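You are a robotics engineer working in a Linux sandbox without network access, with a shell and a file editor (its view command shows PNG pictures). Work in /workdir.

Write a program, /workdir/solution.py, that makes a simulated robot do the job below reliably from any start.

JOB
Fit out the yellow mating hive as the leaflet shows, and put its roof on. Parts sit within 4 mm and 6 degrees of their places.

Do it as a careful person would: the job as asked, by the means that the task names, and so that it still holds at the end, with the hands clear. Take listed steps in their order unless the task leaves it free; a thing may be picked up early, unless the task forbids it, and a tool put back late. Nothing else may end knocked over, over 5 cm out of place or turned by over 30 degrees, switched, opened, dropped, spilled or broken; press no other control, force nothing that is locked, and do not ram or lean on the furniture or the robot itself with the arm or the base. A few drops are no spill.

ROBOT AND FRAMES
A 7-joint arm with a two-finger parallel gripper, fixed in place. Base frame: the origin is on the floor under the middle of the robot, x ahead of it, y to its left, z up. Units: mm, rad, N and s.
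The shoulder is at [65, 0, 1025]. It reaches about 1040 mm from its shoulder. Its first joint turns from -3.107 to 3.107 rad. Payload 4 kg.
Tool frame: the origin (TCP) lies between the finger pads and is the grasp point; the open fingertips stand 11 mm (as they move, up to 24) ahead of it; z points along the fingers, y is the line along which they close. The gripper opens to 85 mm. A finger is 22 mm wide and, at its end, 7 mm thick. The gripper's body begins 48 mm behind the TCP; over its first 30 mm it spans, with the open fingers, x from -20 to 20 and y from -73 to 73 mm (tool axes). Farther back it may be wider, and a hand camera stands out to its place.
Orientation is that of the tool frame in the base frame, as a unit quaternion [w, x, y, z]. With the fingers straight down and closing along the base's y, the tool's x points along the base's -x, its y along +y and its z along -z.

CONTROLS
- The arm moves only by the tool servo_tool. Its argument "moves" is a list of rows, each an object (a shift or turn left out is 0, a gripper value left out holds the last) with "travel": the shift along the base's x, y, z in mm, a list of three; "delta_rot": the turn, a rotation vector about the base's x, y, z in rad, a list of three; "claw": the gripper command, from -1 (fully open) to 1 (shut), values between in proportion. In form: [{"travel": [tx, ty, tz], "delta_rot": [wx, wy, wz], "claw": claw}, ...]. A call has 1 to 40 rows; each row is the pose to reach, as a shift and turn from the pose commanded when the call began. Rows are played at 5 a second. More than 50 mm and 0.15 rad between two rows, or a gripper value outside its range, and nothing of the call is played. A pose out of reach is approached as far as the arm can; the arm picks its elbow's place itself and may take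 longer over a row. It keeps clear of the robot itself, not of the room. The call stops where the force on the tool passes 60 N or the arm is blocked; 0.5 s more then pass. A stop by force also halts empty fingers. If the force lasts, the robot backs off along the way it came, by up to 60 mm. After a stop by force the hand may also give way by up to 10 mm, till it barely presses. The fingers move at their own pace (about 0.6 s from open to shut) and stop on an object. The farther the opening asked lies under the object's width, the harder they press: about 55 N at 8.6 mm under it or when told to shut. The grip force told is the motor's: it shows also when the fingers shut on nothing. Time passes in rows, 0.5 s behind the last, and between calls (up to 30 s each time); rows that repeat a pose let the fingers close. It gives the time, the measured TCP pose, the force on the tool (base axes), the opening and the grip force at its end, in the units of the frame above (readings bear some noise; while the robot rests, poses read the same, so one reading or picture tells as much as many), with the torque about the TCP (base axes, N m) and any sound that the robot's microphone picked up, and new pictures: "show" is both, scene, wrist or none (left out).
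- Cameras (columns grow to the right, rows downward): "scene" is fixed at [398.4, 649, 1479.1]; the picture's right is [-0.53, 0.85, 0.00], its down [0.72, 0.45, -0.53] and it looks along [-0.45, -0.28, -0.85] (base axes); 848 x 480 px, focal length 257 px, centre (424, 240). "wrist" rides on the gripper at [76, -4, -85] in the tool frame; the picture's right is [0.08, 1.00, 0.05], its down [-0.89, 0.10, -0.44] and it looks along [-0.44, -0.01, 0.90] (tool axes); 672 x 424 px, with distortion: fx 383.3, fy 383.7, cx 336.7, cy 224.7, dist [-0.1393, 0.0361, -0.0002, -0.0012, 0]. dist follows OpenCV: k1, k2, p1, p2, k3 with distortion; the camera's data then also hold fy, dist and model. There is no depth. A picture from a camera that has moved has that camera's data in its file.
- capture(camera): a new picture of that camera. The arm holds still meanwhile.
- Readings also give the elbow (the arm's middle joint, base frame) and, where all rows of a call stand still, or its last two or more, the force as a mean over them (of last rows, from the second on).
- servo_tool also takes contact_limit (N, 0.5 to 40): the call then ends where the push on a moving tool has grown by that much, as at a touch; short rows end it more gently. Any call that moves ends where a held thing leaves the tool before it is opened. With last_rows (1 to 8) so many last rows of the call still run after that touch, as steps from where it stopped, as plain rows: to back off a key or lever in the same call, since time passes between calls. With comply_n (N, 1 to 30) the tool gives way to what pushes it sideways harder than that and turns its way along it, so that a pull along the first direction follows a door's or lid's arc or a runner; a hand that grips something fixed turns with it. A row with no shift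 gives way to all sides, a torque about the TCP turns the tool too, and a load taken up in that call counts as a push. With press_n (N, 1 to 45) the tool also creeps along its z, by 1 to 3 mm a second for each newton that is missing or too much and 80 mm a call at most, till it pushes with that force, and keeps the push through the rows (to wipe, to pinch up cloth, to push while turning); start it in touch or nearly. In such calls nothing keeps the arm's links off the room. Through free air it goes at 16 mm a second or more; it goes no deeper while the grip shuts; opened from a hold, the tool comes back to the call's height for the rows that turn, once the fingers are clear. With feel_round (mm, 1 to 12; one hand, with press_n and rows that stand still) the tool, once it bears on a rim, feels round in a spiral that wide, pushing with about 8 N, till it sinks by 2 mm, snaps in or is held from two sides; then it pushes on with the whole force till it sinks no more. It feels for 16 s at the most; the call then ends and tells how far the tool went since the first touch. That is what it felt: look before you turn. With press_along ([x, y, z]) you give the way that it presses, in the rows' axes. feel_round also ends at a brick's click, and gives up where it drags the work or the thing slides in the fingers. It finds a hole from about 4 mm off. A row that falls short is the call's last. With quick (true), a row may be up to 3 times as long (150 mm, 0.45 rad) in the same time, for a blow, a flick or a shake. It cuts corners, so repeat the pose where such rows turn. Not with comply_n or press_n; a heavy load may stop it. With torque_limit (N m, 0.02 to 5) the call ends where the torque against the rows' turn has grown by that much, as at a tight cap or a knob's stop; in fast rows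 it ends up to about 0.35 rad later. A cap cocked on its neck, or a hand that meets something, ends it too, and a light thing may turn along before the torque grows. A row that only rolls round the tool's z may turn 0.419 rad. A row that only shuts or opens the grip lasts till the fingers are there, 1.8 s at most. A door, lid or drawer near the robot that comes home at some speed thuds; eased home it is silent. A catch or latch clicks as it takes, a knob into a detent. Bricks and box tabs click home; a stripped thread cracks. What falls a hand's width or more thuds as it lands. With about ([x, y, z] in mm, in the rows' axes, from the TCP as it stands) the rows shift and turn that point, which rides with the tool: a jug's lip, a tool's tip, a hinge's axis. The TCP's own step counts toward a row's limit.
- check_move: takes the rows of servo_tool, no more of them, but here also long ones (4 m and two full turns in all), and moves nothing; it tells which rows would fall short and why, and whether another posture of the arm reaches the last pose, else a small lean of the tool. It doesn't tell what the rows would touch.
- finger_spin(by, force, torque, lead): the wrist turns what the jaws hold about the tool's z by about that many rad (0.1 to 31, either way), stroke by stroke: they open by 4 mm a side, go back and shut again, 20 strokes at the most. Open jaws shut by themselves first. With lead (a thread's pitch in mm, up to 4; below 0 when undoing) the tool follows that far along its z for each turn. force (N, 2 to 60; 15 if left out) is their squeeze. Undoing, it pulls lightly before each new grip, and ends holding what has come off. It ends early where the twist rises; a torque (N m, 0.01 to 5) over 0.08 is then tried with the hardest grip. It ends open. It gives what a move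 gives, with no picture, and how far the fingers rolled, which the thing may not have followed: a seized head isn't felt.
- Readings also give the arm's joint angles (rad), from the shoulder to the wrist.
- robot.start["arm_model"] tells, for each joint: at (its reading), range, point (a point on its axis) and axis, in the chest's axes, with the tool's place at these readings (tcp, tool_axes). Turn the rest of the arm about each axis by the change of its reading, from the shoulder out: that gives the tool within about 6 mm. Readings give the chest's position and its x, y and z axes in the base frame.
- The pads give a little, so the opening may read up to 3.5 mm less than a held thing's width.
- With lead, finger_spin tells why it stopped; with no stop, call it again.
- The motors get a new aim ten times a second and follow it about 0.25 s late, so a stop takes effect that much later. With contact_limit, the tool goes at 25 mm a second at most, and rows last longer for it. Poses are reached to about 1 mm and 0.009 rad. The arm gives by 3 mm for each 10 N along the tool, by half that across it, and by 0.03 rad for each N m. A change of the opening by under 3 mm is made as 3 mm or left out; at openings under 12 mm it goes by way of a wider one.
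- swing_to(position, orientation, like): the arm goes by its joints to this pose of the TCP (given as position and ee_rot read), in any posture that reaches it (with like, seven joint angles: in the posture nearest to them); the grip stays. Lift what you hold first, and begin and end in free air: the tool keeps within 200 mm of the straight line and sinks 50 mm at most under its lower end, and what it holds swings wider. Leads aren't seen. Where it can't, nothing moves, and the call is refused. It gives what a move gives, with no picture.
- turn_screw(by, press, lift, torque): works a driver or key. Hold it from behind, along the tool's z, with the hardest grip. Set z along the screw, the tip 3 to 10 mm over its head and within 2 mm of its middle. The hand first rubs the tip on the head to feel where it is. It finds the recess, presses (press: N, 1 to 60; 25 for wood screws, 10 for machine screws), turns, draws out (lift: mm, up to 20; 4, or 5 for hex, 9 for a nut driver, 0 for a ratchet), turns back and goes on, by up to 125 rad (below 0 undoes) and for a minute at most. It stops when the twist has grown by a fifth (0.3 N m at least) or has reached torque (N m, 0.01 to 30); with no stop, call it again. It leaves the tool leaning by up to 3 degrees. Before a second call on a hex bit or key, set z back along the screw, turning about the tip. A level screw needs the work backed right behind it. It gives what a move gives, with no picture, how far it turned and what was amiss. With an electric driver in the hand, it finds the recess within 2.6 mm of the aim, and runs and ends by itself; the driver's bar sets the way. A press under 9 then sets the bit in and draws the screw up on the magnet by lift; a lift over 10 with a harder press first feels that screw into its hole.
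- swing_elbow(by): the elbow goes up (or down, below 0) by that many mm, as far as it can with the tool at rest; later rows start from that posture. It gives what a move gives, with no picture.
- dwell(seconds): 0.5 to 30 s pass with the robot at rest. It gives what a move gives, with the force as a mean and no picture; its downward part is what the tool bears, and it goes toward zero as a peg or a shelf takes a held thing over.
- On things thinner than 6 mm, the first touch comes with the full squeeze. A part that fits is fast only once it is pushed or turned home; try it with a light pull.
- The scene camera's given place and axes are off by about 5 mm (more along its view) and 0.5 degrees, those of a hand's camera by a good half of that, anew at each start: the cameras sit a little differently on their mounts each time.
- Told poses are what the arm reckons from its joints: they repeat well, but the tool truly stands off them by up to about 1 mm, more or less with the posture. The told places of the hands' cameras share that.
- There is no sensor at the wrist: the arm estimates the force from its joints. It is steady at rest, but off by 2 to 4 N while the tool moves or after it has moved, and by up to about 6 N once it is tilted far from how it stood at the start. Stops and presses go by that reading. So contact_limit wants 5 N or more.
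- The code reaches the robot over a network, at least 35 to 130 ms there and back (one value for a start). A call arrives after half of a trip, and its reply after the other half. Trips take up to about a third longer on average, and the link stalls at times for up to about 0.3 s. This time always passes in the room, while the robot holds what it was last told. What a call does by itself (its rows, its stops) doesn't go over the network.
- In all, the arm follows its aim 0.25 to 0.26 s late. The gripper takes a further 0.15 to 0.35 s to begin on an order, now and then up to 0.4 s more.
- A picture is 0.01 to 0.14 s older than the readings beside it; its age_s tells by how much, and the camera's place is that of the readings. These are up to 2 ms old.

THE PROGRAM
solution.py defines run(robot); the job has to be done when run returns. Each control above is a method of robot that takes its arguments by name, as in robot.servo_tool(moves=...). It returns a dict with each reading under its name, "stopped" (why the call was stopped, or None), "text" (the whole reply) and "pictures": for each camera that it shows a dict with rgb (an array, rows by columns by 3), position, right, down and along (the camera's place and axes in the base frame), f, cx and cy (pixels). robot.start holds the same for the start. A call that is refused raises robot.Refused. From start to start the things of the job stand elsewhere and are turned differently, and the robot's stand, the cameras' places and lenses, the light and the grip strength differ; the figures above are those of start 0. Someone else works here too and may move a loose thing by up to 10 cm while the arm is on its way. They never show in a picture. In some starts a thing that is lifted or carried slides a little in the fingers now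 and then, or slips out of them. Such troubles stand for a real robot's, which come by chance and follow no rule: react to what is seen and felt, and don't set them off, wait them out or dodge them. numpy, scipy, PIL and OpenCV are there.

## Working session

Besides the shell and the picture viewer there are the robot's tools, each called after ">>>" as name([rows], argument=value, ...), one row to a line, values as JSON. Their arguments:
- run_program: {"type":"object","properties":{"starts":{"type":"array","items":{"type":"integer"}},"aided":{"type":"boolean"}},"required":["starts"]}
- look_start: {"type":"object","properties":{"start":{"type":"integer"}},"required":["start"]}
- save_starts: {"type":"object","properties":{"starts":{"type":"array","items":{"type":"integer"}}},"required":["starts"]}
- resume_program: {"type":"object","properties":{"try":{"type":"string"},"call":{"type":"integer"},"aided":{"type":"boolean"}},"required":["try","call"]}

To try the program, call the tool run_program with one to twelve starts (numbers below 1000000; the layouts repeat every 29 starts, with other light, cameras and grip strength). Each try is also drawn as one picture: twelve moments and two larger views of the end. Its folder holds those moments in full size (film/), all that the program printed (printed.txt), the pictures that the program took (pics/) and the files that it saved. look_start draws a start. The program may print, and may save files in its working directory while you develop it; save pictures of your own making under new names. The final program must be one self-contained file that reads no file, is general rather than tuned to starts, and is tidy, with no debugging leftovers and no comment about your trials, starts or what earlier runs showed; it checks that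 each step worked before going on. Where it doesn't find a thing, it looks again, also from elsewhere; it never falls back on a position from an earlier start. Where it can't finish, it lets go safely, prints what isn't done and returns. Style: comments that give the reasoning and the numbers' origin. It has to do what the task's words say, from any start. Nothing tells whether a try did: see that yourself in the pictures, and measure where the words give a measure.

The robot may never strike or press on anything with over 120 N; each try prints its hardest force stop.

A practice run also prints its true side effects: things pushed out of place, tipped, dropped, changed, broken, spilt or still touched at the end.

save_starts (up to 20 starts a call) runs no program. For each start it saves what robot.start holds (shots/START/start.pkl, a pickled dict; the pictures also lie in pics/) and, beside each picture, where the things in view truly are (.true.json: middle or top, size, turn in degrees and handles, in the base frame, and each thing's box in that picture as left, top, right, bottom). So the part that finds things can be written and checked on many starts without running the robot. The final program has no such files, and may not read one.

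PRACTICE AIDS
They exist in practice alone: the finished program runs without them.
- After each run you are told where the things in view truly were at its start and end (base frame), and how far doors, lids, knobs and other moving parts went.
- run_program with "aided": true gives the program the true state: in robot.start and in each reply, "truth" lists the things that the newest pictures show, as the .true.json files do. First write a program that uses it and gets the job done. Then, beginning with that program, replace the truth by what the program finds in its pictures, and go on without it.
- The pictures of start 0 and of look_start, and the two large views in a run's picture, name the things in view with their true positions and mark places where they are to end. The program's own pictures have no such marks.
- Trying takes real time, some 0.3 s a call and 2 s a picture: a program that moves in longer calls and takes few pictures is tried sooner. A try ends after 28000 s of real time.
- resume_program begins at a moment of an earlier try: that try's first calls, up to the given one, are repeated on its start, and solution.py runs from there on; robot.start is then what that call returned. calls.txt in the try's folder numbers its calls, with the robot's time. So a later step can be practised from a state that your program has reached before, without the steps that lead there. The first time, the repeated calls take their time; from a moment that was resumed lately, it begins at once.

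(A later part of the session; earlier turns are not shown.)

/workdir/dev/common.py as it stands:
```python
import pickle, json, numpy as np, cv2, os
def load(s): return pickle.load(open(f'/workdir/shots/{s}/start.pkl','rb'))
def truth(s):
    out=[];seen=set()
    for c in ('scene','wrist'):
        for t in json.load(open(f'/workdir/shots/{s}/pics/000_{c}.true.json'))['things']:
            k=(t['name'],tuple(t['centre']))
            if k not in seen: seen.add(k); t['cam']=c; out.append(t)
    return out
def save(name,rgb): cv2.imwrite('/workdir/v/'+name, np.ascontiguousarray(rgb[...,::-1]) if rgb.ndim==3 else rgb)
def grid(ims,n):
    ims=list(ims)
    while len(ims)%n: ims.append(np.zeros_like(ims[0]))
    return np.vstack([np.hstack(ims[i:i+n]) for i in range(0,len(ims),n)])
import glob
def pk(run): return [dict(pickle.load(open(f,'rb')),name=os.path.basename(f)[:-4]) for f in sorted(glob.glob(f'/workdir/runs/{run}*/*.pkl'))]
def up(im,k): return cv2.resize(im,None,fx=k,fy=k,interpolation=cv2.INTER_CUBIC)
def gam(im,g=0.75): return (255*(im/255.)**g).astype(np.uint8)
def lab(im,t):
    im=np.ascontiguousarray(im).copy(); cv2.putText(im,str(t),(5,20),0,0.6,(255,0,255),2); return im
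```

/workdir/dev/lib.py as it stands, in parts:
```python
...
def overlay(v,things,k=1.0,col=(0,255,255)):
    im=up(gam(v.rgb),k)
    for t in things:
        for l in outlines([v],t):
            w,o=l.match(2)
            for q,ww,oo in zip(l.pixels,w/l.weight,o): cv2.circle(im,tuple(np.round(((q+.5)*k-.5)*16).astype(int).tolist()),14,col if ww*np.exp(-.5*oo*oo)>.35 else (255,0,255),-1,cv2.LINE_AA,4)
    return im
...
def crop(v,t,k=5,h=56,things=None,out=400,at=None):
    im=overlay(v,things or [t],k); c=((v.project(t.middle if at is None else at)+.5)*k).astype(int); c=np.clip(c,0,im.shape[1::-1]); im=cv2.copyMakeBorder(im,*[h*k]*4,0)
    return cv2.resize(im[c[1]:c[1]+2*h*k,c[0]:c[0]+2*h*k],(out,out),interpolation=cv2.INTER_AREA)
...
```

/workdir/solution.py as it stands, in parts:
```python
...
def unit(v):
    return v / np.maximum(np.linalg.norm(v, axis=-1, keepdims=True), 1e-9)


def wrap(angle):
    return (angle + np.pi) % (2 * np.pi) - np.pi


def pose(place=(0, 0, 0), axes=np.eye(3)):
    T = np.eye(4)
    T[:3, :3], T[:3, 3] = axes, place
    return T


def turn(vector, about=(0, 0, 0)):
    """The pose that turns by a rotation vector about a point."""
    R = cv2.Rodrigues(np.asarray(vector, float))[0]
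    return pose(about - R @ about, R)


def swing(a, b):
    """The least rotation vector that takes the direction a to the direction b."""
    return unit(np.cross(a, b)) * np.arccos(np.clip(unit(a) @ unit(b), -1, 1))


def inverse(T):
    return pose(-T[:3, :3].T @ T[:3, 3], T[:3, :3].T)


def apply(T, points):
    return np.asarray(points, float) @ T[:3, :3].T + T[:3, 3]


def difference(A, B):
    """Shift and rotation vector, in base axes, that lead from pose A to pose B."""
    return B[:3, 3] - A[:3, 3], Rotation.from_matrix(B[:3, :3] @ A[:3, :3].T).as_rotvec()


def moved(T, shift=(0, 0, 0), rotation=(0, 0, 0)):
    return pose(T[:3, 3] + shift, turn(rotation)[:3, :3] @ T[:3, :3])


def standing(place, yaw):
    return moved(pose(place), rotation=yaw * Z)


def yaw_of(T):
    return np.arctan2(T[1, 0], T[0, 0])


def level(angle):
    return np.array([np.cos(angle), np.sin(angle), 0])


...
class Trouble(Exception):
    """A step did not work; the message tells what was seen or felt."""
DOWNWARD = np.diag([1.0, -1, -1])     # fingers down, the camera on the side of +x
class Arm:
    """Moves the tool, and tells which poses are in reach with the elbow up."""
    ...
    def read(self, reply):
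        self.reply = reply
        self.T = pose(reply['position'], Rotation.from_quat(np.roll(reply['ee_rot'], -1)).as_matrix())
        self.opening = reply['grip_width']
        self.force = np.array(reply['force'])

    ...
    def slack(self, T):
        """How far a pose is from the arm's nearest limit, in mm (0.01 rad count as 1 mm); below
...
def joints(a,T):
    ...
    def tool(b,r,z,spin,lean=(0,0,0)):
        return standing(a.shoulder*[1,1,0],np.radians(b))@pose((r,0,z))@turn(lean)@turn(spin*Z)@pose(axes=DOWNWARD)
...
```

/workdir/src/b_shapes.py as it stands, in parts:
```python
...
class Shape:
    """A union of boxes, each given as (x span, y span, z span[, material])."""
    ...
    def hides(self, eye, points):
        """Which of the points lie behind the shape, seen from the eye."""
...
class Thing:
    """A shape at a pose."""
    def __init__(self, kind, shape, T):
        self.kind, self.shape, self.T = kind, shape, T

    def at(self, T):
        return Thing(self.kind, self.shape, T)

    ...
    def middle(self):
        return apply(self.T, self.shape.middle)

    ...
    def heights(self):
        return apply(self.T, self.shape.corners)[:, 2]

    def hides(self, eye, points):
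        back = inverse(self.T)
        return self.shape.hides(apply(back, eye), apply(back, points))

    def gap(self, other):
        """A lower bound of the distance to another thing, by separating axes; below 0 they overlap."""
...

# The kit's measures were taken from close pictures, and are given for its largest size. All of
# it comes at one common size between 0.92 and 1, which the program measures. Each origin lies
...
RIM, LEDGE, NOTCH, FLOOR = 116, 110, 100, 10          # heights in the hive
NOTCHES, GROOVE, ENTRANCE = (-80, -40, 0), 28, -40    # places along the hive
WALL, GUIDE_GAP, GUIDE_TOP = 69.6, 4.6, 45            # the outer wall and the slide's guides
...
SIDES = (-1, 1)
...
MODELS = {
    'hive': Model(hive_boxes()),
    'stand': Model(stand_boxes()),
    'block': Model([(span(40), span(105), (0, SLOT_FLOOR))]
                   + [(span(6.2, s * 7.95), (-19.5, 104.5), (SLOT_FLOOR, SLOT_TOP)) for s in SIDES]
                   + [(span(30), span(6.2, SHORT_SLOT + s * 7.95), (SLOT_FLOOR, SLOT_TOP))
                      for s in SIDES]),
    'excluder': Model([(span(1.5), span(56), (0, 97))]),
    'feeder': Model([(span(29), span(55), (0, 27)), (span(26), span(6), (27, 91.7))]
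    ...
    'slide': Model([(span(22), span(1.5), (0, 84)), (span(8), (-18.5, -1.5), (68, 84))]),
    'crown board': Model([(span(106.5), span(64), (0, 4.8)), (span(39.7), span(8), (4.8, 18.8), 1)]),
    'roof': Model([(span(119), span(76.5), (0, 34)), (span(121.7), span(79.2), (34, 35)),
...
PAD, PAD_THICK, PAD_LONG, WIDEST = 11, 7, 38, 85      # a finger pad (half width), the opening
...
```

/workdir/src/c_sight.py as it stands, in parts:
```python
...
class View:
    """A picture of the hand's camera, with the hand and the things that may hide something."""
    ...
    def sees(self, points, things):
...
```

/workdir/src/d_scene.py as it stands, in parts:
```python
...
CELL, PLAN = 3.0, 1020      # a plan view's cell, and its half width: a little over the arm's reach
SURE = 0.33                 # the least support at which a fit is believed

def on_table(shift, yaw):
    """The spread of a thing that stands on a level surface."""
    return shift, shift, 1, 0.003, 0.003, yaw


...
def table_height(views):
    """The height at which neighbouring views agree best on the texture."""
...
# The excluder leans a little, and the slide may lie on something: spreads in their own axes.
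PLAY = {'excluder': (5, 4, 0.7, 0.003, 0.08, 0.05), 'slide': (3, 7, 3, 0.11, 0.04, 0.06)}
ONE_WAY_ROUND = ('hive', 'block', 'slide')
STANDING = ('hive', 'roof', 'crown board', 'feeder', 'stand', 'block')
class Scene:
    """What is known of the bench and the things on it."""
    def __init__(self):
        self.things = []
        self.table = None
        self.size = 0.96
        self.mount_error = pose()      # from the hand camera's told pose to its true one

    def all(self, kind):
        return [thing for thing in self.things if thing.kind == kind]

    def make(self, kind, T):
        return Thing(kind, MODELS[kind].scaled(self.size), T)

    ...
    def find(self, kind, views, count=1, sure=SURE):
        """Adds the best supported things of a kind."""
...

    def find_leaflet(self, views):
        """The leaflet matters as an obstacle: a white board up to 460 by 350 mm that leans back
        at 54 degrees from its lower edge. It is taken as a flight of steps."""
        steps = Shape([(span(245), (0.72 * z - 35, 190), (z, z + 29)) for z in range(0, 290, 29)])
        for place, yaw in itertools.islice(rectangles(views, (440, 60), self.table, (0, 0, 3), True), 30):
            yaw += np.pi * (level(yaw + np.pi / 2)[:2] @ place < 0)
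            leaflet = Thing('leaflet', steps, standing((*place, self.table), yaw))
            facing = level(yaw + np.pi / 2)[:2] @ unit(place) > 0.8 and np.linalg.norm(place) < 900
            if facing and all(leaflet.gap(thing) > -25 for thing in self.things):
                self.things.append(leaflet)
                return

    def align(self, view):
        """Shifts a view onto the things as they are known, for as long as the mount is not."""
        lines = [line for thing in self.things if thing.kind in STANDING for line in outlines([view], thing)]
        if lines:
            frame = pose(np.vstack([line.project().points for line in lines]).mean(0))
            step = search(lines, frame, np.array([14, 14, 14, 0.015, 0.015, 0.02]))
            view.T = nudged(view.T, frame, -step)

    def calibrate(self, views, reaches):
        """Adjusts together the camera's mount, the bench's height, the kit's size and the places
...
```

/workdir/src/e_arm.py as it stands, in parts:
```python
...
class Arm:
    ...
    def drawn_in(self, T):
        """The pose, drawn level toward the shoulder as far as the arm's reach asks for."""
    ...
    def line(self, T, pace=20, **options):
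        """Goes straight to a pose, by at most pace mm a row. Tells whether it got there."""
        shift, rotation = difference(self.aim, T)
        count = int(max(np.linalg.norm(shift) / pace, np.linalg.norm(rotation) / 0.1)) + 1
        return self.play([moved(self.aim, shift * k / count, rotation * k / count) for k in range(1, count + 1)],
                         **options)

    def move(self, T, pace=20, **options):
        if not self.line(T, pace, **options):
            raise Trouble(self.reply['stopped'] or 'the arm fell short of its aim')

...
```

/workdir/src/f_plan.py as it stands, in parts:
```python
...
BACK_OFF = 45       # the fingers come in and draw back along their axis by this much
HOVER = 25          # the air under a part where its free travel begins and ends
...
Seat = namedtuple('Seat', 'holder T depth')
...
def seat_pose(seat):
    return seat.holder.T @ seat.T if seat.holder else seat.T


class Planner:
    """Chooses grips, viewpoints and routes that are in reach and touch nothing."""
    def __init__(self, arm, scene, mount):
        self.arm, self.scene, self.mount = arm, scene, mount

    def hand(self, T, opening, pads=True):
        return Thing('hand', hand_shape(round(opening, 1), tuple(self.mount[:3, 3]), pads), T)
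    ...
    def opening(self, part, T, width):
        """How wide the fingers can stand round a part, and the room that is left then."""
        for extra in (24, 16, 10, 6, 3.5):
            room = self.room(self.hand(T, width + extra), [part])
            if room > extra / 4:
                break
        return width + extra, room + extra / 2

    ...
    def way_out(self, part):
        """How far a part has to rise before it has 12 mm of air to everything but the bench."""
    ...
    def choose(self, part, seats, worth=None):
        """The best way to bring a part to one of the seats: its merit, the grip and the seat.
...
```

```bash
cd /workdir && python - <<'E'
import re
p='src/f_plan.py'; s=open(p).read()
s=s.replace('''        self.arm, self.scene, self.mount = arm, scene, mount
''','''        self.arm, self.scene, self.mount = arm, scene, mount
        self.held = self.grip = None      # the part in the fingers, and how they hold it
''')
s+='''
    def prospect(self, part, seat, seats, worth=None):
        """The merit of bringing a part to one of the seats, if it were in this seat."""
        present, part.T = part.T, seat_pose(seat)
        merit = self.choose(part, seats, worth)[0]
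        part.T = present
        return merit

    def bodies(self, T):
        """The hand at a pose, with what it holds."""
        hand = self.hand(T, round(self.arm.opening))
        return [hand, self.held.at(T @ inverse(self.grip.T))] if self.held else [hand]

    def headroom(self, T):
        """How far the hand and its load are above the tallest loose thing. Above that height the
        way stays free even if someone moves a thing."""
        tops = [thing.heights.max() for thing in self.scene.things if thing.kind in MODELS and thing is not self.held]
        return min(body.heights.min() for body in self.bodies(T)) - max([self.scene.table + RIM] + tops)

    def aloft(self, T):
        fixed = [thing for thing in self.scene.things if thing.kind not in MODELS]
        return self.headroom(T) > 8 and all(body.gap(thing) > 0 for body in self.bodies(T) for thing in fixed)

    def above(self, T, air=15):
        return self.arm.drawn_in(moved(T, max(air - self.headroom(T), 0) * Z))

    def route(self, goal):
        """Postures that lead to a pose aloft, if need be by a detour upward and inward."""
        arm = self.arm
        for rise, inward in ((0, 0), (40, 0), (80, 40), (130, 80), (190, 140)):
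            detour = [self.above(moved(T, -inward * level(arm.bearing(T[:3, 3]))), 15 + rise) for T in (arm.T, goal)]
            stops = [arm.angles] + [arm.joints(T) for T in detour if rise and arm.slack(T) > -10] + [arm.joints(goal)]
            if all(self.aloft(arm.tool(q)) for a, b in zip(stops, stops[1:]) for q in np.linspace(a, b, 20)[1:]):
                return stops[1:]
        raise Trouble('the arm has no free way there')

    def sighting(self, eye, direction, spin):
        """The tool's pose with the camera at eye. The direction shows a little above the
        picture's middle, clear of the fingers."""
        gaze = self.mount[:3, :3] @ unit(np.array([0, -0.13, 1]))
        T = turn(swing(-Z, direction)) @ turn(spin * Z) @ DOWNWARD @ turn(swing(gaze, Z))
        return moved(T, eye - T[:3, :3] @ self.mount[:3, 3])

    def viewpoint(self, thing, sides):
        """A pose aloft that shows a thing, as nearly as may be from one of the sides (in its own
        axes, toward the camera)."""
        others = [other for other in self.scene.things if other is not thing]
        points = apply(thing.T, thing.shape.points[::7] + thing.shape.out[::7])
        wanted = unit(np.array(sides, float)) @ thing.T[:3, :3].T
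        rated = []
        for pitch, azimuth in itertools.product((0.15, 0.45, 0.75), np.arange(12) * np.pi / 6):
            side = np.cos(pitch) * Z + np.sin(pitch) * level(azimuth)
            # The camera is 110 mm behind the fingertips, and these stay above everything.
            distance = max(150 + thing.shape.radius, (self.scene.table + RIM + 150 - thing.middle[2]) / side[2])
            eye = thing.middle + distance * side
            hidden = np.any([other.hides(eye, points) for other in others], axis=0).mean()
            for spin in np.arange(8) * np.pi / 4:
                T = self.sighting(eye, -side, spin)
                if self.arm.slack(T) > 0:
                    way = abs(self.arm.joints(T) - self.arm.angles).max()
                    rated.append(((wanted @ side).max() - 0.5 * hidden - 0.03 * way - 0.2 * T[2, 2], T))
        for _, T in sorted(rated, key=lambda pair: -pair[0]):
            if self.aloft(moved(T, -7 * Z)):
                return T
        raise Trouble(f'no viewpoint of the {thing.kind} is in reach')

    def lookouts(self, T, thing, view):
        """Poses on both sides of T from which a thing shows best past the part in the hand."""
        view, points = copy.copy(view), apply(thing.T, thing.shape.points[::5])

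        def shown(T):
            view.T = T @ self.mount
            return view.sees(points, self.bodies(T)).mean()

        for s in SIDES:
            poses = [self.above(moved(T, (T[:3, :3] @ (x, s * y, 0)) * (1, 1, 0)), air)
                     for x, y, air in itertools.product((0, -70, 70), (140, 190, 240), (30, 90))]
            poses = [T for T in poses if self.arm.slack(T) > -5 and self.aloft(T)]
            if poses:
                yield max(poses, key=shown)
'''
open(p,'w').write(s)

p='src/b_shapes.py'; s=open(p).read()
s=s.replace('''        self.kind, self.shape, self.T = kind, shape, T
''','''        self.kind, self.shape, self.T = kind, shape, T
        self.holder = None      # the thing in which it has been set
''')
open(p,'w').write(s)

p='src/d_scene.py'; s=open(p).read()
s=s.replace('''PLAY = {'excluder': (5, 4, 0.7, 0.003, 0.08, 0.05), 'slide': (3, 7, 3, 0.11, 0.04, 0.06)}''',
'''PLAY = {'excluder': (5, 8, 1.5, 0.01, 0.08, 0.05), 'slide': (5, 7, 5, 0.11, 0.06, 0.06)}
ROUGHLY = (5, 5, 2, 0.02, 0.02, 0.05)''')
s=s.replace('''        self.table = None
''','''        self.table = 800      # a cautious guess, until it is measured
''')
s=s.replace("SURE = 0.33                 # the least support at which a fit is believed",
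'''SURE = 0.4                  # the least support at which a fit is believed
FAINT = 0.2                 # the same before calibration, and for the thin excluder''')
s=s.replace('''    def find_leaflet(''','''    def refit(self, thing, views, spread=None, frame=None):
        """Brings the pose of a thing up to date, along with the parts that were set in it."""
        before = thing.T
        if thing.kind in STANDING and spread is None:
            thing.T, spread = standing((*before[:2, 3], self.table), yaw_of(before)), on_table(5, 0.04)
        elif frame is None:
            frame, spread = thing.T @ pose(thing.shape.middle), spread or PLAY.get(thing.kind, ROUGHLY)
        if fit(thing, views, spread, frame) < (FAINT if thing.kind == 'excluder' else SURE):
            thing.T = before
            raise Trouble(f'the {thing.kind} does not show where it was expected')
        for part in self.things:
            if part.holder is thing:
                part.T = thing.T @ inverse(before) @ part.T

    def find_leaflet(''')
open(p,'w').write(s)
E
cat > src/g_job.py <<'E'


# -------------------------------------------------------------------------------------- job

# Survey pictures: bearing and distance of the camera from the shoulder, and its outward lean.
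# Together they take in all that the arm can reach between its right and its mast.
SURVEY = ((1.57, 510, 0.25), (1.13, 420, 0.42), (0.61, 420, 0.42), (0.09, 420, 0.42), (-0.44, 420, 0.42))
KIT = {'roof': 1, 'crown board': 1, 'hive': 1, 'frame': 3, 'stand': 1, 'feeder': 1, 'excluder': 1,
       'block': 1, 'slide': 1}
TOUCH, BUMP = 6, 14     # N: the force reading wanders by 4 N, and by more on long or tilting moves
# The pads fix three of a held part's six freedoms. A spread in the tool's axes.
IN_HAND = (5, 0.8, 5, 0.012, 0.1, 0.012)


class Job:
    def __init__(self, robot):
        self.robot, self.arm, self.scene = robot, Arm(robot), Scene()
        self.view = View(robot.start['pictures']['wrist'], [], [])
        self.plan = Planner(self.arm, self.scene, inverse(self.arm.T) @ self.view.told)

    def picture(self):
        plan = self.plan
        view = self.view = View(self.robot.capture(camera='wrist')['pictures']['wrist'], [], self.scene.things)
        self.arm.T = view.told @ inverse(plan.mount)       # newer than the last reading
        view.T, view.hand = view.told @ self.scene.mount_error, plan.bodies(self.arm.T)[:1]
        if plan.held:
            plan.held.T = self.arm.T @ inverse(plan.grip.T)
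        return view

    def rise(self):
        if self.plan.headroom(self.arm.aim) < 10:
            self.arm.move(self.plan.above(self.arm.aim), contact_limit=BUMP)

    def travel(self, T):
        self.rise()
        top = self.plan.above(T)
        for angles in self.plan.route(top):
            self.arm.swing(angles)
        if abs(top - T).max() > 1:
            self.arm.move(T, contact_limit=BUMP)

    def picture_from(self, T):
        self.travel(T)
        return self.picture()

    def look_at(self, thing, sides):
        return self.picture_from(self.plan.viewpoint(thing, sides))

    def survey(self, shift):
        return [self.picture_from(self.plan.sighting(self.arm.shoulder + far * level(bearing - shift) + 250 * Z,
                                                     lean * level(bearing - shift) - Z, bearing - shift))
                for bearing, far, lean in SURVEY]

    def measure(self):
        """Finds the bench and the things, and calibrates the camera on them."""
        scene, arm = self.scene, self.arm
        views = self.survey(0)
        scene.table = table_height(views)
        for kind, count in KIT.items():
            scene.find(kind, views, count, FAINT if kind in ('roof', 'crown board', 'excluder') else SURE)
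            if len(scene.all(kind)) < count:
                raise Trouble(f'the {kind} was not found')
            if kind in ('crown board', 'hive', 'slide'):
                scene.calibrate(views, (8, 6, 4, 3) if kind == 'crown board' else (4, 3, 2))
        scene.find_leaflet(views)
        # Only with the hand turned and tilted does an error of the mount differ from a shift of the things.
        hive = self.hive
        for spin in (0.9, 2.6, -0.9, -2.6):
            T = standing(hive.middle, arm.bearing(hive.middle) + spin) @ DOWNWARD
            views.append(self.picture_from(self.plan.above(T, 80)))
            scene.align(views[-1])
        scene.calibrate(views, (5, 3, 2, 2))

    @property
    def hive(self):
        return self.scene.all('hive')[0]

    def seats(self, holder, place, depth, ways=2):
        size = self.scene.size
        return [Seat(holder, standing(size * np.array(place), yaw), size * depth) for yaw in (0, np.pi)[:ways]]

    def take(self, part, grip, views):
        """Grips a part and lifts it clear."""
        arm, plan = self.arm, self.plan
        arm.grip(plan.opening(part, part.T @ grip.T, grip.width)[0])
        self.scene.refit(part, views + [self.picture_from(part.T @ grip.T @ pose(-BACK_OFF * Z))])
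        goal, rise = part.T @ grip.T, plan.way_out(part) + HOVER
        arm.move(goal @ pose(-0.7 * BACK_OFF * Z), contact_limit=BUMP)
        arm.line(goal, 3, contact_limit=TOUCH)
        if np.linalg.norm(difference(arm.T, goal)[0]) > 3:
            raise Trouble(f'the fingers met something on their way to the {part.kind}')
        arm.grip(0)
        if not grip.width - 4.5 < arm.opening < grip.width + 1.5:
            raise Trouble(f'the fingers shut to {arm.opening} mm on the {part.kind}')
        # The pads have centred and squared the part; its other three freedoms stay as they were.
        shift, rotation = difference(pose(), inverse(goal) @ arm.T)
        plan.held, part.holder = part, None
        plan.grip = grip._replace(T=grip.T @ moved(pose(), shift * (1, 0, 1), rotation * Y))
        arm.move(moved(arm.aim, rise * Z), contact_limit=25)

    def check_hold(self, view):
        """Measures how the part sits in the fingers."""
        plan = self.plan
        self.scene.refit(plan.held, [view], IN_HAND, self.arm.T @ pose(12 * Z))
        plan.grip = plan.grip._replace(T=inverse(plan.held.T) @ self.arm.T)

    def put(self, seat):
        """Lowers the held part into a seat until it bears there."""
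        arm, plan, part = self.arm, self.plan, self.plan.held

        def over(height, offset=(0, 0)):
            return moved(seat_pose(seat) @ pose((*offset, 0)) @ plan.grip.T, height * Z)

        if part.kind in ('crown board', 'roof'):
            views = [self.picture_from(T) for T in plan.lookouts(over(0), seat.holder, self.view)]
            self.scene.refit(seat.holder, views)
        view = self.picture_from(plan.above(over(seat.depth + HOVER)))
        height = seat.depth + 5
        for offset in [(0, 0), (0, 0), (0, 0), (1.2, 0), (-1.2, 0), (0, 1.2), (0, -1.2)]:
            self.check_hold(view)
            if seat.holder and part.kind not in ('crown board', 'roof'):
                self.scene.refit(seat.holder, [view])
            if arm.T[2, 3] > over(height + 5)[2, 3]:
                arm.move(over(height), 5, contact_limit=TOUCH + 2)
            else:
                arm.move(over(height - 2, offset))
                arm.line(over(-5, offset), 2, contact_limit=TOUCH)
                height = arm.T[2, 3] - over(0)[2, 3]
                if height < 2.5:
                    return
                height += 5
                arm.move(over(height), 3)
            view = self.picture()
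        raise Trouble(f'the {part.kind} stops {height - 5:.0f} mm above its place')

    def release(self):
        arm, plan, part = self.arm, self.plan, self.plan.held
        part.T = arm.T @ inverse(plan.grip.T)
        arm.grip(min(plan.opening(part, arm.T, plan.grip.width)[0], plan.grip.width + 10))
        plan.held = None
        arm.move(arm.aim @ pose(-BACK_OFF * Z), contact_limit=BUMP)
        self.rise()
        arm.grip(WIDEST)

    def bring(self, part, seats):
        sides = {'excluder': [(1, 0, 1.3), (-1, 0, 1.3)]}.get(part.kind, [part.T[2, :3]])
        view = self.look_at(part, sides)
        self.scene.refit(part, [view])
        _, grip, seat = self.plan.choose(part, seats)
        if grip is None:
            raise Trouble(f'no grip on the {part.kind} is in reach')
        self.take(part, grip, [view])
        self.put(seat)
        self.release()
        part.holder = seat.holder
        view = self.look_at(part, [(0, -1, 1)] if part.kind == 'slide' else sides)
        self.scene.refit(seat.holder, [view])
        self.scene.refit(part, [view], (3, 3, 7, 0.06, 0.06, 0.04))
        shift, rotation = difference(seat_pose(seat) @ pose(part.shape.middle), part.T @ pose(part.shape.middle))
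        if np.linalg.norm(shift) > 3.5 or np.linalg.norm(rotation) > 0.08:
            raise Trouble(f'the {part.kind} sits {np.linalg.norm(shift):.1f} mm off its place')

    def work(self):
        self.measure()
        scene, hive = self.scene, self.hive
        self.bring(*scene.all('excluder'), self.seats(hive, (GROOVE, 0, FLOOR), RIM - FLOOR))
        self.bring(*scene.all('feeder'), self.seats(hive, (68, 0, FLOOR), RIM - FLOOR))
        for frame, x in zip(scene.all('frame'), NOTCHES):
            self.bring(frame, self.seats(hive, (x, 0, NOTCH - 78), RIM - NOTCH + 78))
        self.bring(*scene.all('slide'), self.seats(hive, (ENTRANCE, -WALL - GUIDE_GAP / 2, FLOOR), GUIDE_TOP - FLOOR, 1))
        self.bring(*scene.all('crown board'), self.seats(hive, (0, 0, LEDGE), RIM - LEDGE))
        self.bring(*scene.all('roof'), self.seats(hive, (0, 0, 100), 16))


def run(robot):
    try:
        Job(robot).work()
    except Trouble as trouble:
        print(f'Not done: {trouble}')
E
cat > dev/wrap.py <<'E'


# ---- development wrapper
import pickle, time, traceback, sys
np.set_printoptions(suppress=True, precision=1, linewidth=220, sign=' ')
_log = None; _n = [0]; _job = [None]; _truth = [None]
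def L(*a): print(*a, file=_log, flush=True)
def D(A, B):
    s, r = difference(pose(), inverse(A) @ B); return '[%.1f %.1f %.1f | %.1f %.1f %.1f]' % (*s, *np.degrees(r))
NAMES={'hive':'hive body','roof':'hive roof','crown board':'crown board','frame':'wax frame','stand':'frame stand','feeder':'fondant feeder','excluder':'queen excluder','block':'slotted block','slide':'entrance slide','leaflet':'mating hive leaflet'}
def _err(t):
    Ls = [o for o in _truth[0] or [] if o['name'] == NAMES.get(t.kind)]
    if not Ls: return ''
    m = t.middle; o = min(Ls, key=lambda o: np.linalg.norm(o['centre'] - m)); per = 360 if t.kind in ('hive', 'block', 'leaflet') else 180
    return 'ERR %.1f,%.1f,%.1f/%.1f tilt %s' % (*(m - o['centre']), (np.degrees(yaw_of(t.T)) - o['yaw'] + per / 2) % per - per / 2, o.get('tilt'))
class _Proxy:
    def __init__(s, r): s._r = r; s.start = r.start; s.Refused = r.Refused
    def __getattr__(s, k):
        f = getattr(s._r, k)
        def g(**kw):
            r = f(**kw); _n[0] += 1
            if k == 'capture': _truth[0] = r.get('truth')
            return r
        return g
def _patch(cls, name):
    def deco(f):
        old = getattr(cls, name); setattr(cls, name, lambda self, *a, **k: f(old, self, *a, **k))
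    return deco
@_patch(Arm, 'arrived')
def _(old, s, T):
    r = old(s, T); sh, ro = difference(T, s.T); snd = [l for l in s.reply['text'].split('\n') if l.split(':')[0] not in ('time','position','ee_rot','force','wrist_torque','grip_width','gripper_force','joint angles','elbow','chest position','chest axes','truth')]
    L('   #%d t%.0f' % (_n[0], s.reply['time']), sys._getframe(2).f_code.co_name, s.T[:3, 3].round(), 'e', sh, ro * 1000, 'F', s.reply['force'], 'w', s.opening, *[x[:160] for x in snd]); return r
@_patch(View, '__init__')
def _(old, s, p, *a):
    old(s, p, *a); s.n = _n[0]; s.meta = {k: v for k, v in p.items() if k != 'rgb'}
_fit = fit; _fits = []
def fit(thing, views, spread, frame=None):
    T0 = thing.T; r = _fit(thing, views, spread, frame)
    if sys._getframe(1).f_code.co_name != 'find':
        M = pose(thing.shape.middle)
        L('  fit%d' % len(_fits), thing.kind, [v.n for v in views], '%.2f' % r, D(T0 @ M, thing.T @ M), _err(thing))
        S = _job[0].scene
        _fits.append(dict(kind=thing.kind, T0=T0, T=thing.T, spread=spread, frame=frame, size=S.size, table=S.table, r=r, others=[(t.kind, t.T) for t in S.things if t is not thing and t.kind in MODELS], views=[(v.n, v.meta, v.T, [(h.shape.lo, h.shape.hi, h.T) for h in v.hand]) for v in views], truth=_truth[0]))
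    return r
def _trace(cls, name):
    @_patch(cls, name)
    def _(old, s, *a, **k):
        L(name.upper(), *[x.kind for x in a if isinstance(x, Thing)], *[x for x in a if isinstance(x, str)], 'cpu %.0f' % time.process_time())
        return old(s, *a, **k)
for _k in ('bring', 'take', 'put', 'release', 'take_stock', 'recover', 'install'):
    if hasattr(Job, _k): _trace(Job, _k)
@_patch(Trouble, '__init__')
def _(old, s, *a): old(s, *a); L('TROUBLE', *a)
@_patch(Job, '__init__')
def _(old, s, r): _job[0] = s; old(s, r)
@_patch(Job, 'measure')
def _(old, s, *a):
    r = old(s, *a); S = s.scene
    L('MEASURED table %.1f size %.4f (%.1f) mount' % (S.table, S.size, S.size * 224), D(pose(), S.mount_error), *['\n   %s %s %.0f %s' % (t.kind, t.middle, np.degrees(yaw_of(t.T)), _err(t)) for t in S.things]); return r
@_patch(Planner, 'choose')
def _(old, s, part, *a):
    r = old(s, part, *a)
    if sys._getframe(2).f_code.co_name != 'prospect': L('  choose %.0f' % r[0], *([r[1].T[:3, 3], 'lean %.0f w %.0f' % (np.degrees(np.arccos(-r[1].T[2, 2])), r[1].width), r[2].holder and r[2].holder.kind] if r[1] else []))
    return r
_run = run
def run(robot):
    global _log
    _log = open('log.txt', 'w'); t0 = time.time()
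    try: _run(_Proxy(robot))
    except Exception: L(traceback.format_exc()); print('CRASH')
    L('END real %.0f cpu %.0f calls %d' % (time.time() - t0, time.process_time(), _n[0]))
    pickle.dump(_fits, open('fits.pickle', 'wb'))
E
cat > build.sh <<'E'
#!/bin/sh
cd /workdir
if [ "$1" = clean ]; then cat src/*.py > solution.py; else cat src/*.py dev/wrap.py $1 > solution.py; fi
python -c "import ast;ast.parse(open('/workdir/solution.py').read())"
E
chmod +x build.sh; sed -i 's/^SURE = 0.4  /SURE = 0.25 /' src/d_scene.py; ./build.sh
```

```text
(no output)
```

>>> run_program(starts=[1,3], aided=true)

```text
start 1: the program ran to its end; ended at 21 s after 12 calls; force stops 0; side effects: none; picture: runs/014_start1/film.png
truly, at the start (base frame, mm): hive body middle [510.0, 257.0, 796.0], turned 123.0 degrees; wax frame middle [291.0, 443.0, 804.0], turned 119.0 degrees; wax frame middle [318.0, 395.0, 804.0], turned 119.0 degrees; wax frame middle [345.0, 347.0, 804.0], turned 119.0 degrees; queen excluder middle [365.0, 574.0, 792.0], turned -88.0 degrees; entrance slide middle [183.0, 483.0, 741.0], turned -157.0 degrees; fondant feeder middle [835.0, -249.0, 784.0], turned 155.0 degrees; crown board middle [589.0, -74.0, 747.0], turned -59.0 degrees; hive roof middle [780.0, 34.0, 764.0], turned 20.0 degrees; frame stand middle [318.0, 395.0, 790.0], turned -61.0 degrees; mating hive leaflet middle [753.0, 445.0, 879.0], turned -62.0 degrees
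truly, at the end (base frame, mm): hive body middle [510.0, 257.0, 796.0], turned 123.0 degrees; wax frame middle [291.0, 443.0, 804.0], turned 119.0 degrees; wax frame middle [318.0, 395.0, 804.0], turned 119.0 degrees; wax frame middle [345.0, 347.0, 804.0], turned 119.0 degrees; queen excluder middle [365.0, 574.0, 792.0], turned -88.0 degrees; entrance slide middle [183.0, 483.0, 741.0], turned -157.0 degrees; fondant feeder middle [835.0, -249.0, 784.0], turned 155.0 degrees; crown board middle [589.0, -74.0, 747.0], turned -59.0 degrees; hive roof middle [780.0, 34.0, 764.0], turned 20.0 degrees
CRASH

start 3: the program ran to its end; ended at 114 s after 62 calls; force stops 0; side effects: nuc excluder is still touched; picture: runs/014_start3/film.png
truly, at the start (base frame, mm): hive body middle [400.0, 400.0, 788.0], turned 38.0 degrees; wax frame middle [142.0, 567.0, 796.0], turned 128.0 degrees; wax frame middle [176.0, 524.0, 796.0], turned 128.0 degrees; wax frame middle [209.0, 482.0, 796.0], turned 128.0 degrees; queen excluder middle [90.0, 645.0, 785.0], turned -53.0 degrees; fondant feeder middle [771.0, -6.0, 777.0], turned 42.0 degrees; crown board middle [502.0, 94.0, 741.0], turned 125.0 degrees; hive roof middle [741.0, 298.0, 758.0], turned 38.0 degrees; frame stand middle [176.0, 524.0, 782.0], turned -52.0 degrees; slotted block middle [57.0, 621.0, 745.0], turned -53.0 degrees; mating hive leaflet middle [535.0, 689.0, 864.0], turned -36.0 degrees
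truly, at the end (base frame, mm): hive body middle [400.0, 400.0, 788.0], turned 38.0 degrees; wax frame middle [142.0, 567.0, 796.0], turned 128.0 degrees; wax frame middle [176.0, 524.0, 796.0], turned 128.0 degrees; wax frame middle [209.0, 482.0, 796.0], turned 128.0 degrees; queen excluder middle [409.0, 433.0, 888.0], turned -142.0 degrees; fondant feeder middle [771.0, -6.0, 777.0], turned 42.0 degrees; crown board middle [502.0, 94.0, 741.0], turned 125.0 degrees; hive roof middle [741.0, 298.0, 758.0], turned 38.0 degrees; mating hive leaflet middle [535.0, 689.0, 864.0], turned -36.0 degrees; frame stand middle [176.0, 524.0, 782.0], turned -52.0 degrees; slotted block middle [56.0, 622.0, 745.0], turned -53.0 degrees
Not done: the excluder stops 97 mm above its place
```

```bash
cd /workdir; tail -22 runs/014_start1/log.txt; cat runs/014_start3/log.txt | cut -c1-230
```

```text
    Job(robot).work()
    ~~~~~~~~~~~~~~~^^
  File "solution.py", line 1168, in work
    self.measure()
    ~~~~~~~~~~~~^^
  File "solution.py", line 1210, in <lambda>
    old = getattr(cls, name); setattr(cls, name, lambda self, *a, **k: f(old, self, *a, **k))
                                                                       ~^^^^^^^^^^^^^^^^^^^^
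  File "solution.py", line 1241, in _
    r = old(s, *a); S = s.scene
  File "solution.py", line 1068, in measure
    scene.calibrate(views, (8, 6, 4, 3) if kind == 'crown board' else (4, 3, 2))
    ~~~~~~~~~~~~~~~^^^^^^^^^^^^^^^^^^^^^^^^^^^^^^^^^^^^^^^^^^^^^^^^^^^^^^^^^^^^^
  File "solution.py", line 647, in calibrate
    weight, offset = np.hstack(matches)
                     ~~~~~~~~~^^^^^^^^^
    return _nx.concatenate(arrs, 1, dtype=dtype, casting=casting)
           ~~~~~~~~~~~~~~~^^^^^^^^^^^^^^^^^^^^^^^^^^^^^^^^^^^^^^^
ValueError: need at least one array to concatenate

END real 20 cpu 7 calls 12
   #1 t4 swing [  175.   465.  1088.] e [-0.4 -0.1  0.2] [-0.2 -0.8  3.7] F [0.4, -0.5, -1.0] w 85.0
   #2 t8 swing [   60.   490.  1157.] e [-0.1 -0.1 -0.2] [-2.7 -2.4  0. ] F [0.5, -1.5, -1.3] w 85.0
   #4 t10 swing [  239.   378.  1156.] e [ 0.1 -0.2 -0.2] [ 1.   1.  -0.6] F [1.1, 0.2, -1.6] w 85.0
   #6 t12 swing [  404.   240.  1156.] e [ 0.7 -0.3 -0.2] [-0.6  1.2  1.3] F [1.8, -0.9, -1.1] w 85.0
   #8 t14 swing [  477.    37.  1156.] e [-0.1 -0.2  0.1] [ 3.2  0.7  2.2] F [0.4, 0.1, -0.5] w 85.0
   #10 t16 swing [ 440. -179. 1156.] e [ 0.5 -0.4  0. ] [ 1.7  3.5 -0.9] F [1.7, -1.6, 0.8] w 85.0
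   #12 t39 swing [ 400.  398.  940.] e [ 0.1  0.1 -0.1] [-1.3 -1.5 -4.2] F [0.4, -0.5, -1.3] w 85.0
   #14 t42 swing [ 400.  398.  939.] e [-0.2  0.3  0.1] [ 4.6 -2.4  2.7] F [0.7, -0.4, -0.3] w 85.0
   #15 t45 swing [ 400.  398.  940.] e [-0.  -0.   0.2] [-1.3 -4.3  4.2] F [-0.4, -1.2, -1.4] w 85.0
   #17 t49 swing [ 401.  398.  939.] e [ 0.2  0.6 -0.1] [-2.7 -3.3  3.5] F [0.8, -2.3, 0.4] w 85.0
   #18 t54 swing [ 400.  398.  939.] e [ 0.1  0.2 -0.3] [-0.  1.  1.] F [-0.8, -0.2, -1.0] w 85.0
   #19 t58 swing [ 400.  398.  940.] e [ 0.4  0.2 -0.1] [ 4.  -2.1  5.2] F [1.1, 1.3, -1.3] w 85.0
   #21 t61 swing [ 400.  398.  940.] e [ 0.   0.2  0.3] [ 0.9 -3.  -0.5] F [-1.9, -0.4, -0.6] w 85.0
   #22 t64 swing [ 399.  398.  940.] e [-0.1  0.3  0.1] [ 1.1 -4.3  3.1] F [-0.5, 0.3, -0.5] w 85.0
MEASURED table 730.9 size 0.9776 (219.0) mount [-1.2 -1.9 -1.5 | 0.1 0.1 -0.0] 
   roof [ 740.6  297.6  756.6] 38 ERR -0.4,-0.4,-1.4/-0.1 tilt 0 
   crown board [ 502.    94.5  740.1] 125 ERR 0.0,0.5,-0.9/-0.1 tilt 0 
   hive [ 400.2  400.   787.6] 38 ERR 0.2,0.0,-0.4/0.5 tilt 0 
   frame [ 142.4  564.7  794.4] 128 ERR 0.4,-2.3,-1.6/0.2 tilt 0 
   frame [ 175.6  522.5  794.6] 128 ERR -0.4,-1.5,-1.4/0.3 tilt 0 
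   frame [ 208.2  480.8  794.4] 128 ERR -0.8,-1.2,-1.6/0.2 tilt 0 
   stand [ 174.8  524.6  781.8] 128 ERR -1.2,0.6,-0.2/0.2 tilt 0 
   feeder [771.3  -5.1 775.7] 41 ERR 0.3,0.9,-1.3/-0.8 tilt 0 
   excluder [  90.2  644.1  784.2] 127 ERR 0.2,-0.9,-0.8/-0.1 tilt 1 
   block [  55.8  621.4  744.6] -53  
   slide [  46.9  717.9  734.6] -43 ERR 0.9,-3.1,-0.4/0.4 tilt 76 
   leaflet [ 536.5  699.5  875.9] -35 ERR 1.5,10.5,11.9/1.0 tilt 0
BRING excluder cpu 22
   #24 t68 swing [ 124.  560.  948.] e [-0.4 -0.2 -0.2] [-0.4 -1.  -4. ] F [0.5, -1.4, -1.4] w 85.0
  fit0 excluder [25] 0.75 [2.0 0.1 0.3 | -0.0 0.3 0.1] ERR -1.2,0.6,-0.5/0.0 tilt 1
  choose 229 [  0.    0.   93.4] lean 0 w 3 hive
TAKE excluder cpu 23
   #26 t70 play [ 124.  559.  948.] e [-0.2 -0.5  0. ] [-1.4  1.6 -3.4] F [0.1, -0.2, -0.6] w 26.2 mean force: [0.31, -0.75, -1.24] joints allow a turn about the tool's z of: [1.396, -6.109]
   #27 t74 swing [  90.  644.  887.] e [-0.4 -0.   0.3] [-1.8 -0.7 -0.6] F [1.1, -1.2, -0.1] w 26.2
   #28 t75 play [  90.  643.  875.] e [-0.3 -0.4 -0.1] [-3.7 -1.3 -3.1] F [1.1, 1.7, -1.5] w 26.2 joints allow a turn about the tool's z of: [2.443, -4.363]
  fit1 excluder [25, 29] 0.70 [-0.2 0.1 0.5 | -0.0 -0.5 -0.1] ERR -1.1,0.4,-0.0/-0.1 tilt 1
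   #30 t76 play [  90.  643.  862.] e [-0.  -0.  -0.2] [-4.7  0.4  1.3] F [-0.5, 1.3, -0.1] w 26.2 joints allow a turn about the tool's z of: [2.443, -4.363]
   #31 t79 play [  90.  644.  831.] e [-0.3 -0.4 -0.3] [-2.1 -0.8  1.3] F [-1.5, -0.2, -1.0] w 26.2 joints allow a turn about the tool's z of: [2.618, -4.363]
   #32 t80 play [  90.  644.  830.] e [-0.1 -0.6 -0.5] [-4.  -1.5  1.3] F [-1.4, -0.4, -0.9] w 2.8 mean force: [-1.5, -0.13, -1.1] joints allow a turn about the tool's z of: [2.618, -4.363]
   #33 t83 play [  90.  644.  877.] e [-0.1 -0.1  0.7] [-2.1 -0.8  1.3] F [0.3, 0.6, -1.7] w 2.8 joints allow a turn about the tool's z of: [2.443, -4.363]
PUT cpu 23
   #34 t87 play [  90.  644.  955.] e [ 0.2 -0.5  0.2] [-2.1 -0.8  1.3] F [1.6, 0.7, -1.8] w 2.8 joints allow a turn about the tool's z of: [2.443, -4.189]
   #35 t90 swing [ 412.  428.  962.] e [-0.2 -0.4  0.3] [ 2.6 -2.5  5.6] F [1.3, -0.4, -3.4] w 2.8
  fit2 excluder [36] 0.48 [-0.2 -3.5 -0.4 | -1.2 0.1 -0.1] ERR 1.9,-2.2,-0.5/-0.4 tilt 0
  fit3 hive [36] 0.75 [-0.2 -0.2 -0.3 | -0.1 0.0 0.0] ERR 0.2,-0.3,-0.7/0.5 tilt 0
   #37 t92 play [ 410.  430.  942.] e [-0.2 -0.3 -0. ] [ 0.7 -2.2  3.2] F [-0.2, -1.8, -1.3] w 2.8 joints allow a turn about the tool's z of: [1.92, -5.411]
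  fit4 excluder [38] 0.45 [-0.0 -1.4 0.3 | -0.6 -0.0 0.0] ERR 2.6,-3.4,0.7/-0.3 tilt 1
  fit5 hive [38] 0.73 [0.2 0.1 -0.2 | -0.1 -0.0 0.0] ERR 0.3,-0.1,-0.5/0.5 tilt 0
   #39 t93 play [ 410.  432.  941.] e [-0.2  0.   0.5] [-0.3 -3.6  3.4] F [-0.1, -2.0, -1.1] w 2.8 joints allow a turn about the tool's z of: [1.92, -5.411]
   #40 t95 play [ 410.  432.  930.] e [-0.  -0.1 69.7] [ 0.6 -1.8  3.4] F [1.1, 0.3, -0.5] w 2.8 joints allow a turn about the tool's z of: [1.92, -5.411] stopped in row 9: the force on the tool changed by as much as was asked; th
   #41 t96 play [ 410.  432.  935.] e [-0.3  0.1 -0.4] [ 1.4  0.1 -5.5] F [0.0, 2.0, -1.0] w 2.8 joints allow a turn about the tool's z of: [1.92, -5.411]
  fit6 excluder [42] 0.43 [-0.1 -0.7 0.3 | -0.3 0.0 0.0] ERR 2.9,-3.6,0.5/0.2 tilt 2
  fit7 hive [42] 0.72 [-0.1 0.2 -0.2 | -0.1 -0.0 -0.0] ERR 0.2,-0.1,-0.6/0.5 tilt 0
   #43 t97 play [ 410.  432.  932.] e [ 0.2 -0.3 -0.7] [-3.1 -2.2 -4.7] F [0.1, 0.9, -1.0] w 2.8 joints allow a turn about the tool's z of: [1.92, -5.411]
   #44 t98 play [ 410.  432.  930.] e [ 0.5 -0.1 76.2] [ 2.3 -0.3 -2.9] F [-0.9, -0.3, -1.4] w 2.8 joints allow a turn about the tool's z of: [1.92, -5.411] stopped in row 5: the force on the tool changed by as much as was asked; 
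   #45 t99 play [ 409.  432.  936.] e [-0.6  0.5  0.4] [-0.4 -1.3 -2.9] F [0.5, 0.8, -0.4] w 2.8 joints allow a turn about the tool's z of: [1.92, -5.411]
  fit8 excluder [46] 0.43 [-0.0 -0.2 0.3 | -0.2 0.0 0.0] ERR 3.4,-3.8,0.4/0.2 tilt 2
  fit9 hive [46] 0.72 [-0.0 0.2 -0.1 | -0.1 0.0 0.0] ERR 0.1,-0.1,-0.5/0.5 tilt 0
   #47 t100 play [ 410.  433.  933.] e [-0.4  0.3 -0.1] [-2.6 -3.2 -2.9] F [1.1, -0.6, -1.6] w 2.8 joints allow a turn about the tool's z of: [1.92, -5.411]
   #48 t102 play [ 411.  433.  930.] e [ 0.  -0.  75.8] [ 3.6  0.5 -2.9] F [0.3, -0.1, -0.4] w 2.8 joints allow a turn about the tool's z of: [1.92, -5.411] stopped in row 5: the force on the tool changed by as much as was asked; 
   #49 t103 play [ 409.  433.  935.] e [-0.3  0.6  0. ] [-9.   2.1 -2.7] F [0.8, -2.0, -1.9] w 2.8 joints allow a turn about the tool's z of: [1.92, -5.411]
  fit10 excluder [50] 0.44 [0.0 -0.1 0.4 | -0.3 -0.1 -0.0] ERR 3.3,-3.7,1.4/0.3 tilt 2
  fit11 hive [50] 0.74 [-0.1 0.2 -0.0 | -0.1 -0.0 0.0] ERR -0.1,-0.0,-0.4/0.5 tilt 0
   #51 t104 play [ 408.  431.  932.] e [-0.4  0.1 -0.4] [-7.8  4.1  6.1] F [-0.5, -2.1, 0.2] w 2.8 joints allow a turn about the tool's z of: [1.92, -5.411]
   #52 t106 play [ 409.  432.  930.] e [-0.   0.4 76.3] [-5.2  5.1  6.1] F [0.7, -1.0, -0.5] w 2.8 joints allow a turn about the tool's z of: [1.92, -5.411] stopped in row 5: the force on the tool changed by as much as was asked; 
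   #53 t106 play [ 409.  432.  934.] e [-0.4 -0.3 -1.1] [-1.6 -1.  -3. ] F [-1.0, 0.6, -1.7] w 2.8 joints allow a turn about the tool's z of: [1.92, -5.411]
  fit12 excluder [54] 0.45 [0.0 -0.2 0.4 | -0.0 -0.0 -0.0] ERR 3.2,-4.7,2.0/0.3 tilt 3
  fit13 hive [54] 0.74 [0.0 -0.3 -0.1 | -0.1 -0.0 0.0] ERR 0.2,-0.3,-0.5/0.5 tilt 0
   #55 t108 play [ 409.  433.  932.] e [-0.4  0.1 -0.3] [ 0.5 -2.6 -0.7] F [0.2, -0.7, -1.2] w 2.8 joints allow a turn about the tool's z of: [1.92, -5.585]
   #56 t109 play [ 409.  432.  930.] e [-0.1 -0.3 76.7] [ 1.4 -0.8 -1.6] F [0.2, 0.5, 1.7] w 2.8 joints allow a turn about the tool's z of: [1.92, -5.585] stopped in row 4: the force on the tool changed by as much as was asked; th
   #57 t110 play [ 410.  432.  934.] e [-0.3 -0.2 -0.6] [ 0.5 -2.6 -3.4] F [0.7, 0.7, 1.2] w 2.8 joints allow a turn about the tool's z of: [1.92, -5.411]
  fit14 excluder [58] 0.47 [0.0 0.1 0.8 | -0.8 -0.0 0.0] ERR 3.7,-4.7,2.6/0.2 tilt 3
  fit15 hive [58] 0.73 [0.0 0.2 -0.1 | -0.1 0.0 -0.0] ERR 0.2,-0.3,-0.5/0.5 tilt 0
   #59 t111 play [ 410.  431.  932.] e [-0.7  0.4 -0.3] [-3.9 -3.7 -3.1] F [-0.5, -0.1, -0.6] w 2.8 joints allow a turn about the tool's z of: [1.92, -5.411]
   #60 t112 play [ 411.  431.  929.] e [-0.2  0.3 76.5] [-1.2 -2.8 -1.3] F [1.2, -0.5, -2.1] w 2.8 joints allow a turn about the tool's z of: [1.92, -5.411] stopped in row 6: the force on the tool changed by as much as was asked; 
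   #61 t114 play [ 410.  431.  933.] e [-0.2 -0.2 -0.6] [-1.2 -2.8 -1.3] F [-0.3, -0.7, -1.9] w 2.8 joints allow a turn about the tool's z of: [1.92, -5.411]
TROUBLE the excluder stops 97 mm above its place
END real 98 cpu 23 calls 62
```

```bash
cd /workdir/dev && cat >> lib.py <<'E'
def run_dir(r): return _g.glob(f'/workdir/runs/{r.split("_")[0].zfill(3)}_start{r.split("_")[1]}')[0]
def pic(r,n):
    d=run_dir(r); f=f'{d}/pics/{n+1:03d}_wrist'
    m=json.load(open(f+'.json')); m['rgb']=cv2.imread(f+'.png')[...,::-1]; return m
def load_fit(r,i):
    f=pickle.load(open(run_dir(r)+'/fits.pickle','rb'))[i]; S=Scene(); S.size=f['size']; S.table=f['table']
    S.things+=[S.make(*o) for o in f['others']]; t=S.make(f['kind'],f['T']); S.things.append(t); V=[]
    for n,meta,T,hands in f['views']:
        p=dict(meta,rgb=pic(r,n)['rgb']); v=View(p,[Thing('hand',Shape([list(zip(a,b)) for a,b in zip(lo,hi)]),H) for lo,hi,H in hands],S.things); v.T=T; v.rgb=p['rgb']; V.append(v)
    return f,S,t,V
def D(A,B):
    s,r=difference(pose(),inverse(A)@B); return '[%.1f %.1f %.1f | %.1f %.1f %.1f]'%(*s,*np.degrees(r))
E
cat > show.py <<'E'
# show.py run_start fit[:zoom] ...   raw | before | after
from lib import *
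import sys
rows=[]
for a in sys.argv[2:]:
    i,*z=a.split(':'); f,S,t,V=load_fit(sys.argv[1],int(i)); v=V[int(z[1]) if len(z)>1 else -1]; m=t.middle
    if z and z[0]:
        h=int(z[0]); k=max(1,round(250/h)); c=lambda L: crop(v,t,k,h,L,500,m)
    else: c=lambda L: overlay(v,L,1.0)
    after=c([t]); raw=c([t.at(pose((0,0,9999)))]); t.T=f['T0']; before=c([t])
    rows+=[lab(raw,a),before,after] if z and z[0] else [lab(raw,a),after]
save('a.png',grid(rows,3 if z and z[0] else 2))
E
python show.py 14_3 0:120 1:150 2:120 8:120
```

```text
Traceback (most recent call last):
  File "/workdir/dev/show.py", line 6, in <module>
    i,*z=a.split(':'); f,S,t,V=load_fit(sys.argv[1],int(i)); v=V[int(z[1]) if len(z)>1 else -1]; m=t.middle
                               ~~~~~~~~^^^^^^^^^^^^^^^^^^^^
  File "/workdir/dev/lib.py", line 63, in load_fit
    p=dict(meta,rgb=pic(r,n)['rgb']); v=View(p,[Thing('hand',Shape([list(zip(a,b)) for a,b in zip(lo,hi)]),H) for lo,hi,H in hands],S.things); v.T=T; v.rgb=p['rgb']; V.append(v)
                    ~~~^^^^^
  File "/workdir/dev/lib.py", line 58, in pic
    m=json.load(open(f+'.json')); m['rgb']=cv2.imread(f+'.png')[...,::-1]; return m
                ~~~~^^^^^^^^^^^
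FileNotFoundError: [Errno 2] No such file or directory: '/workdir/runs/014_start3/pics/026_wrist.json'
```

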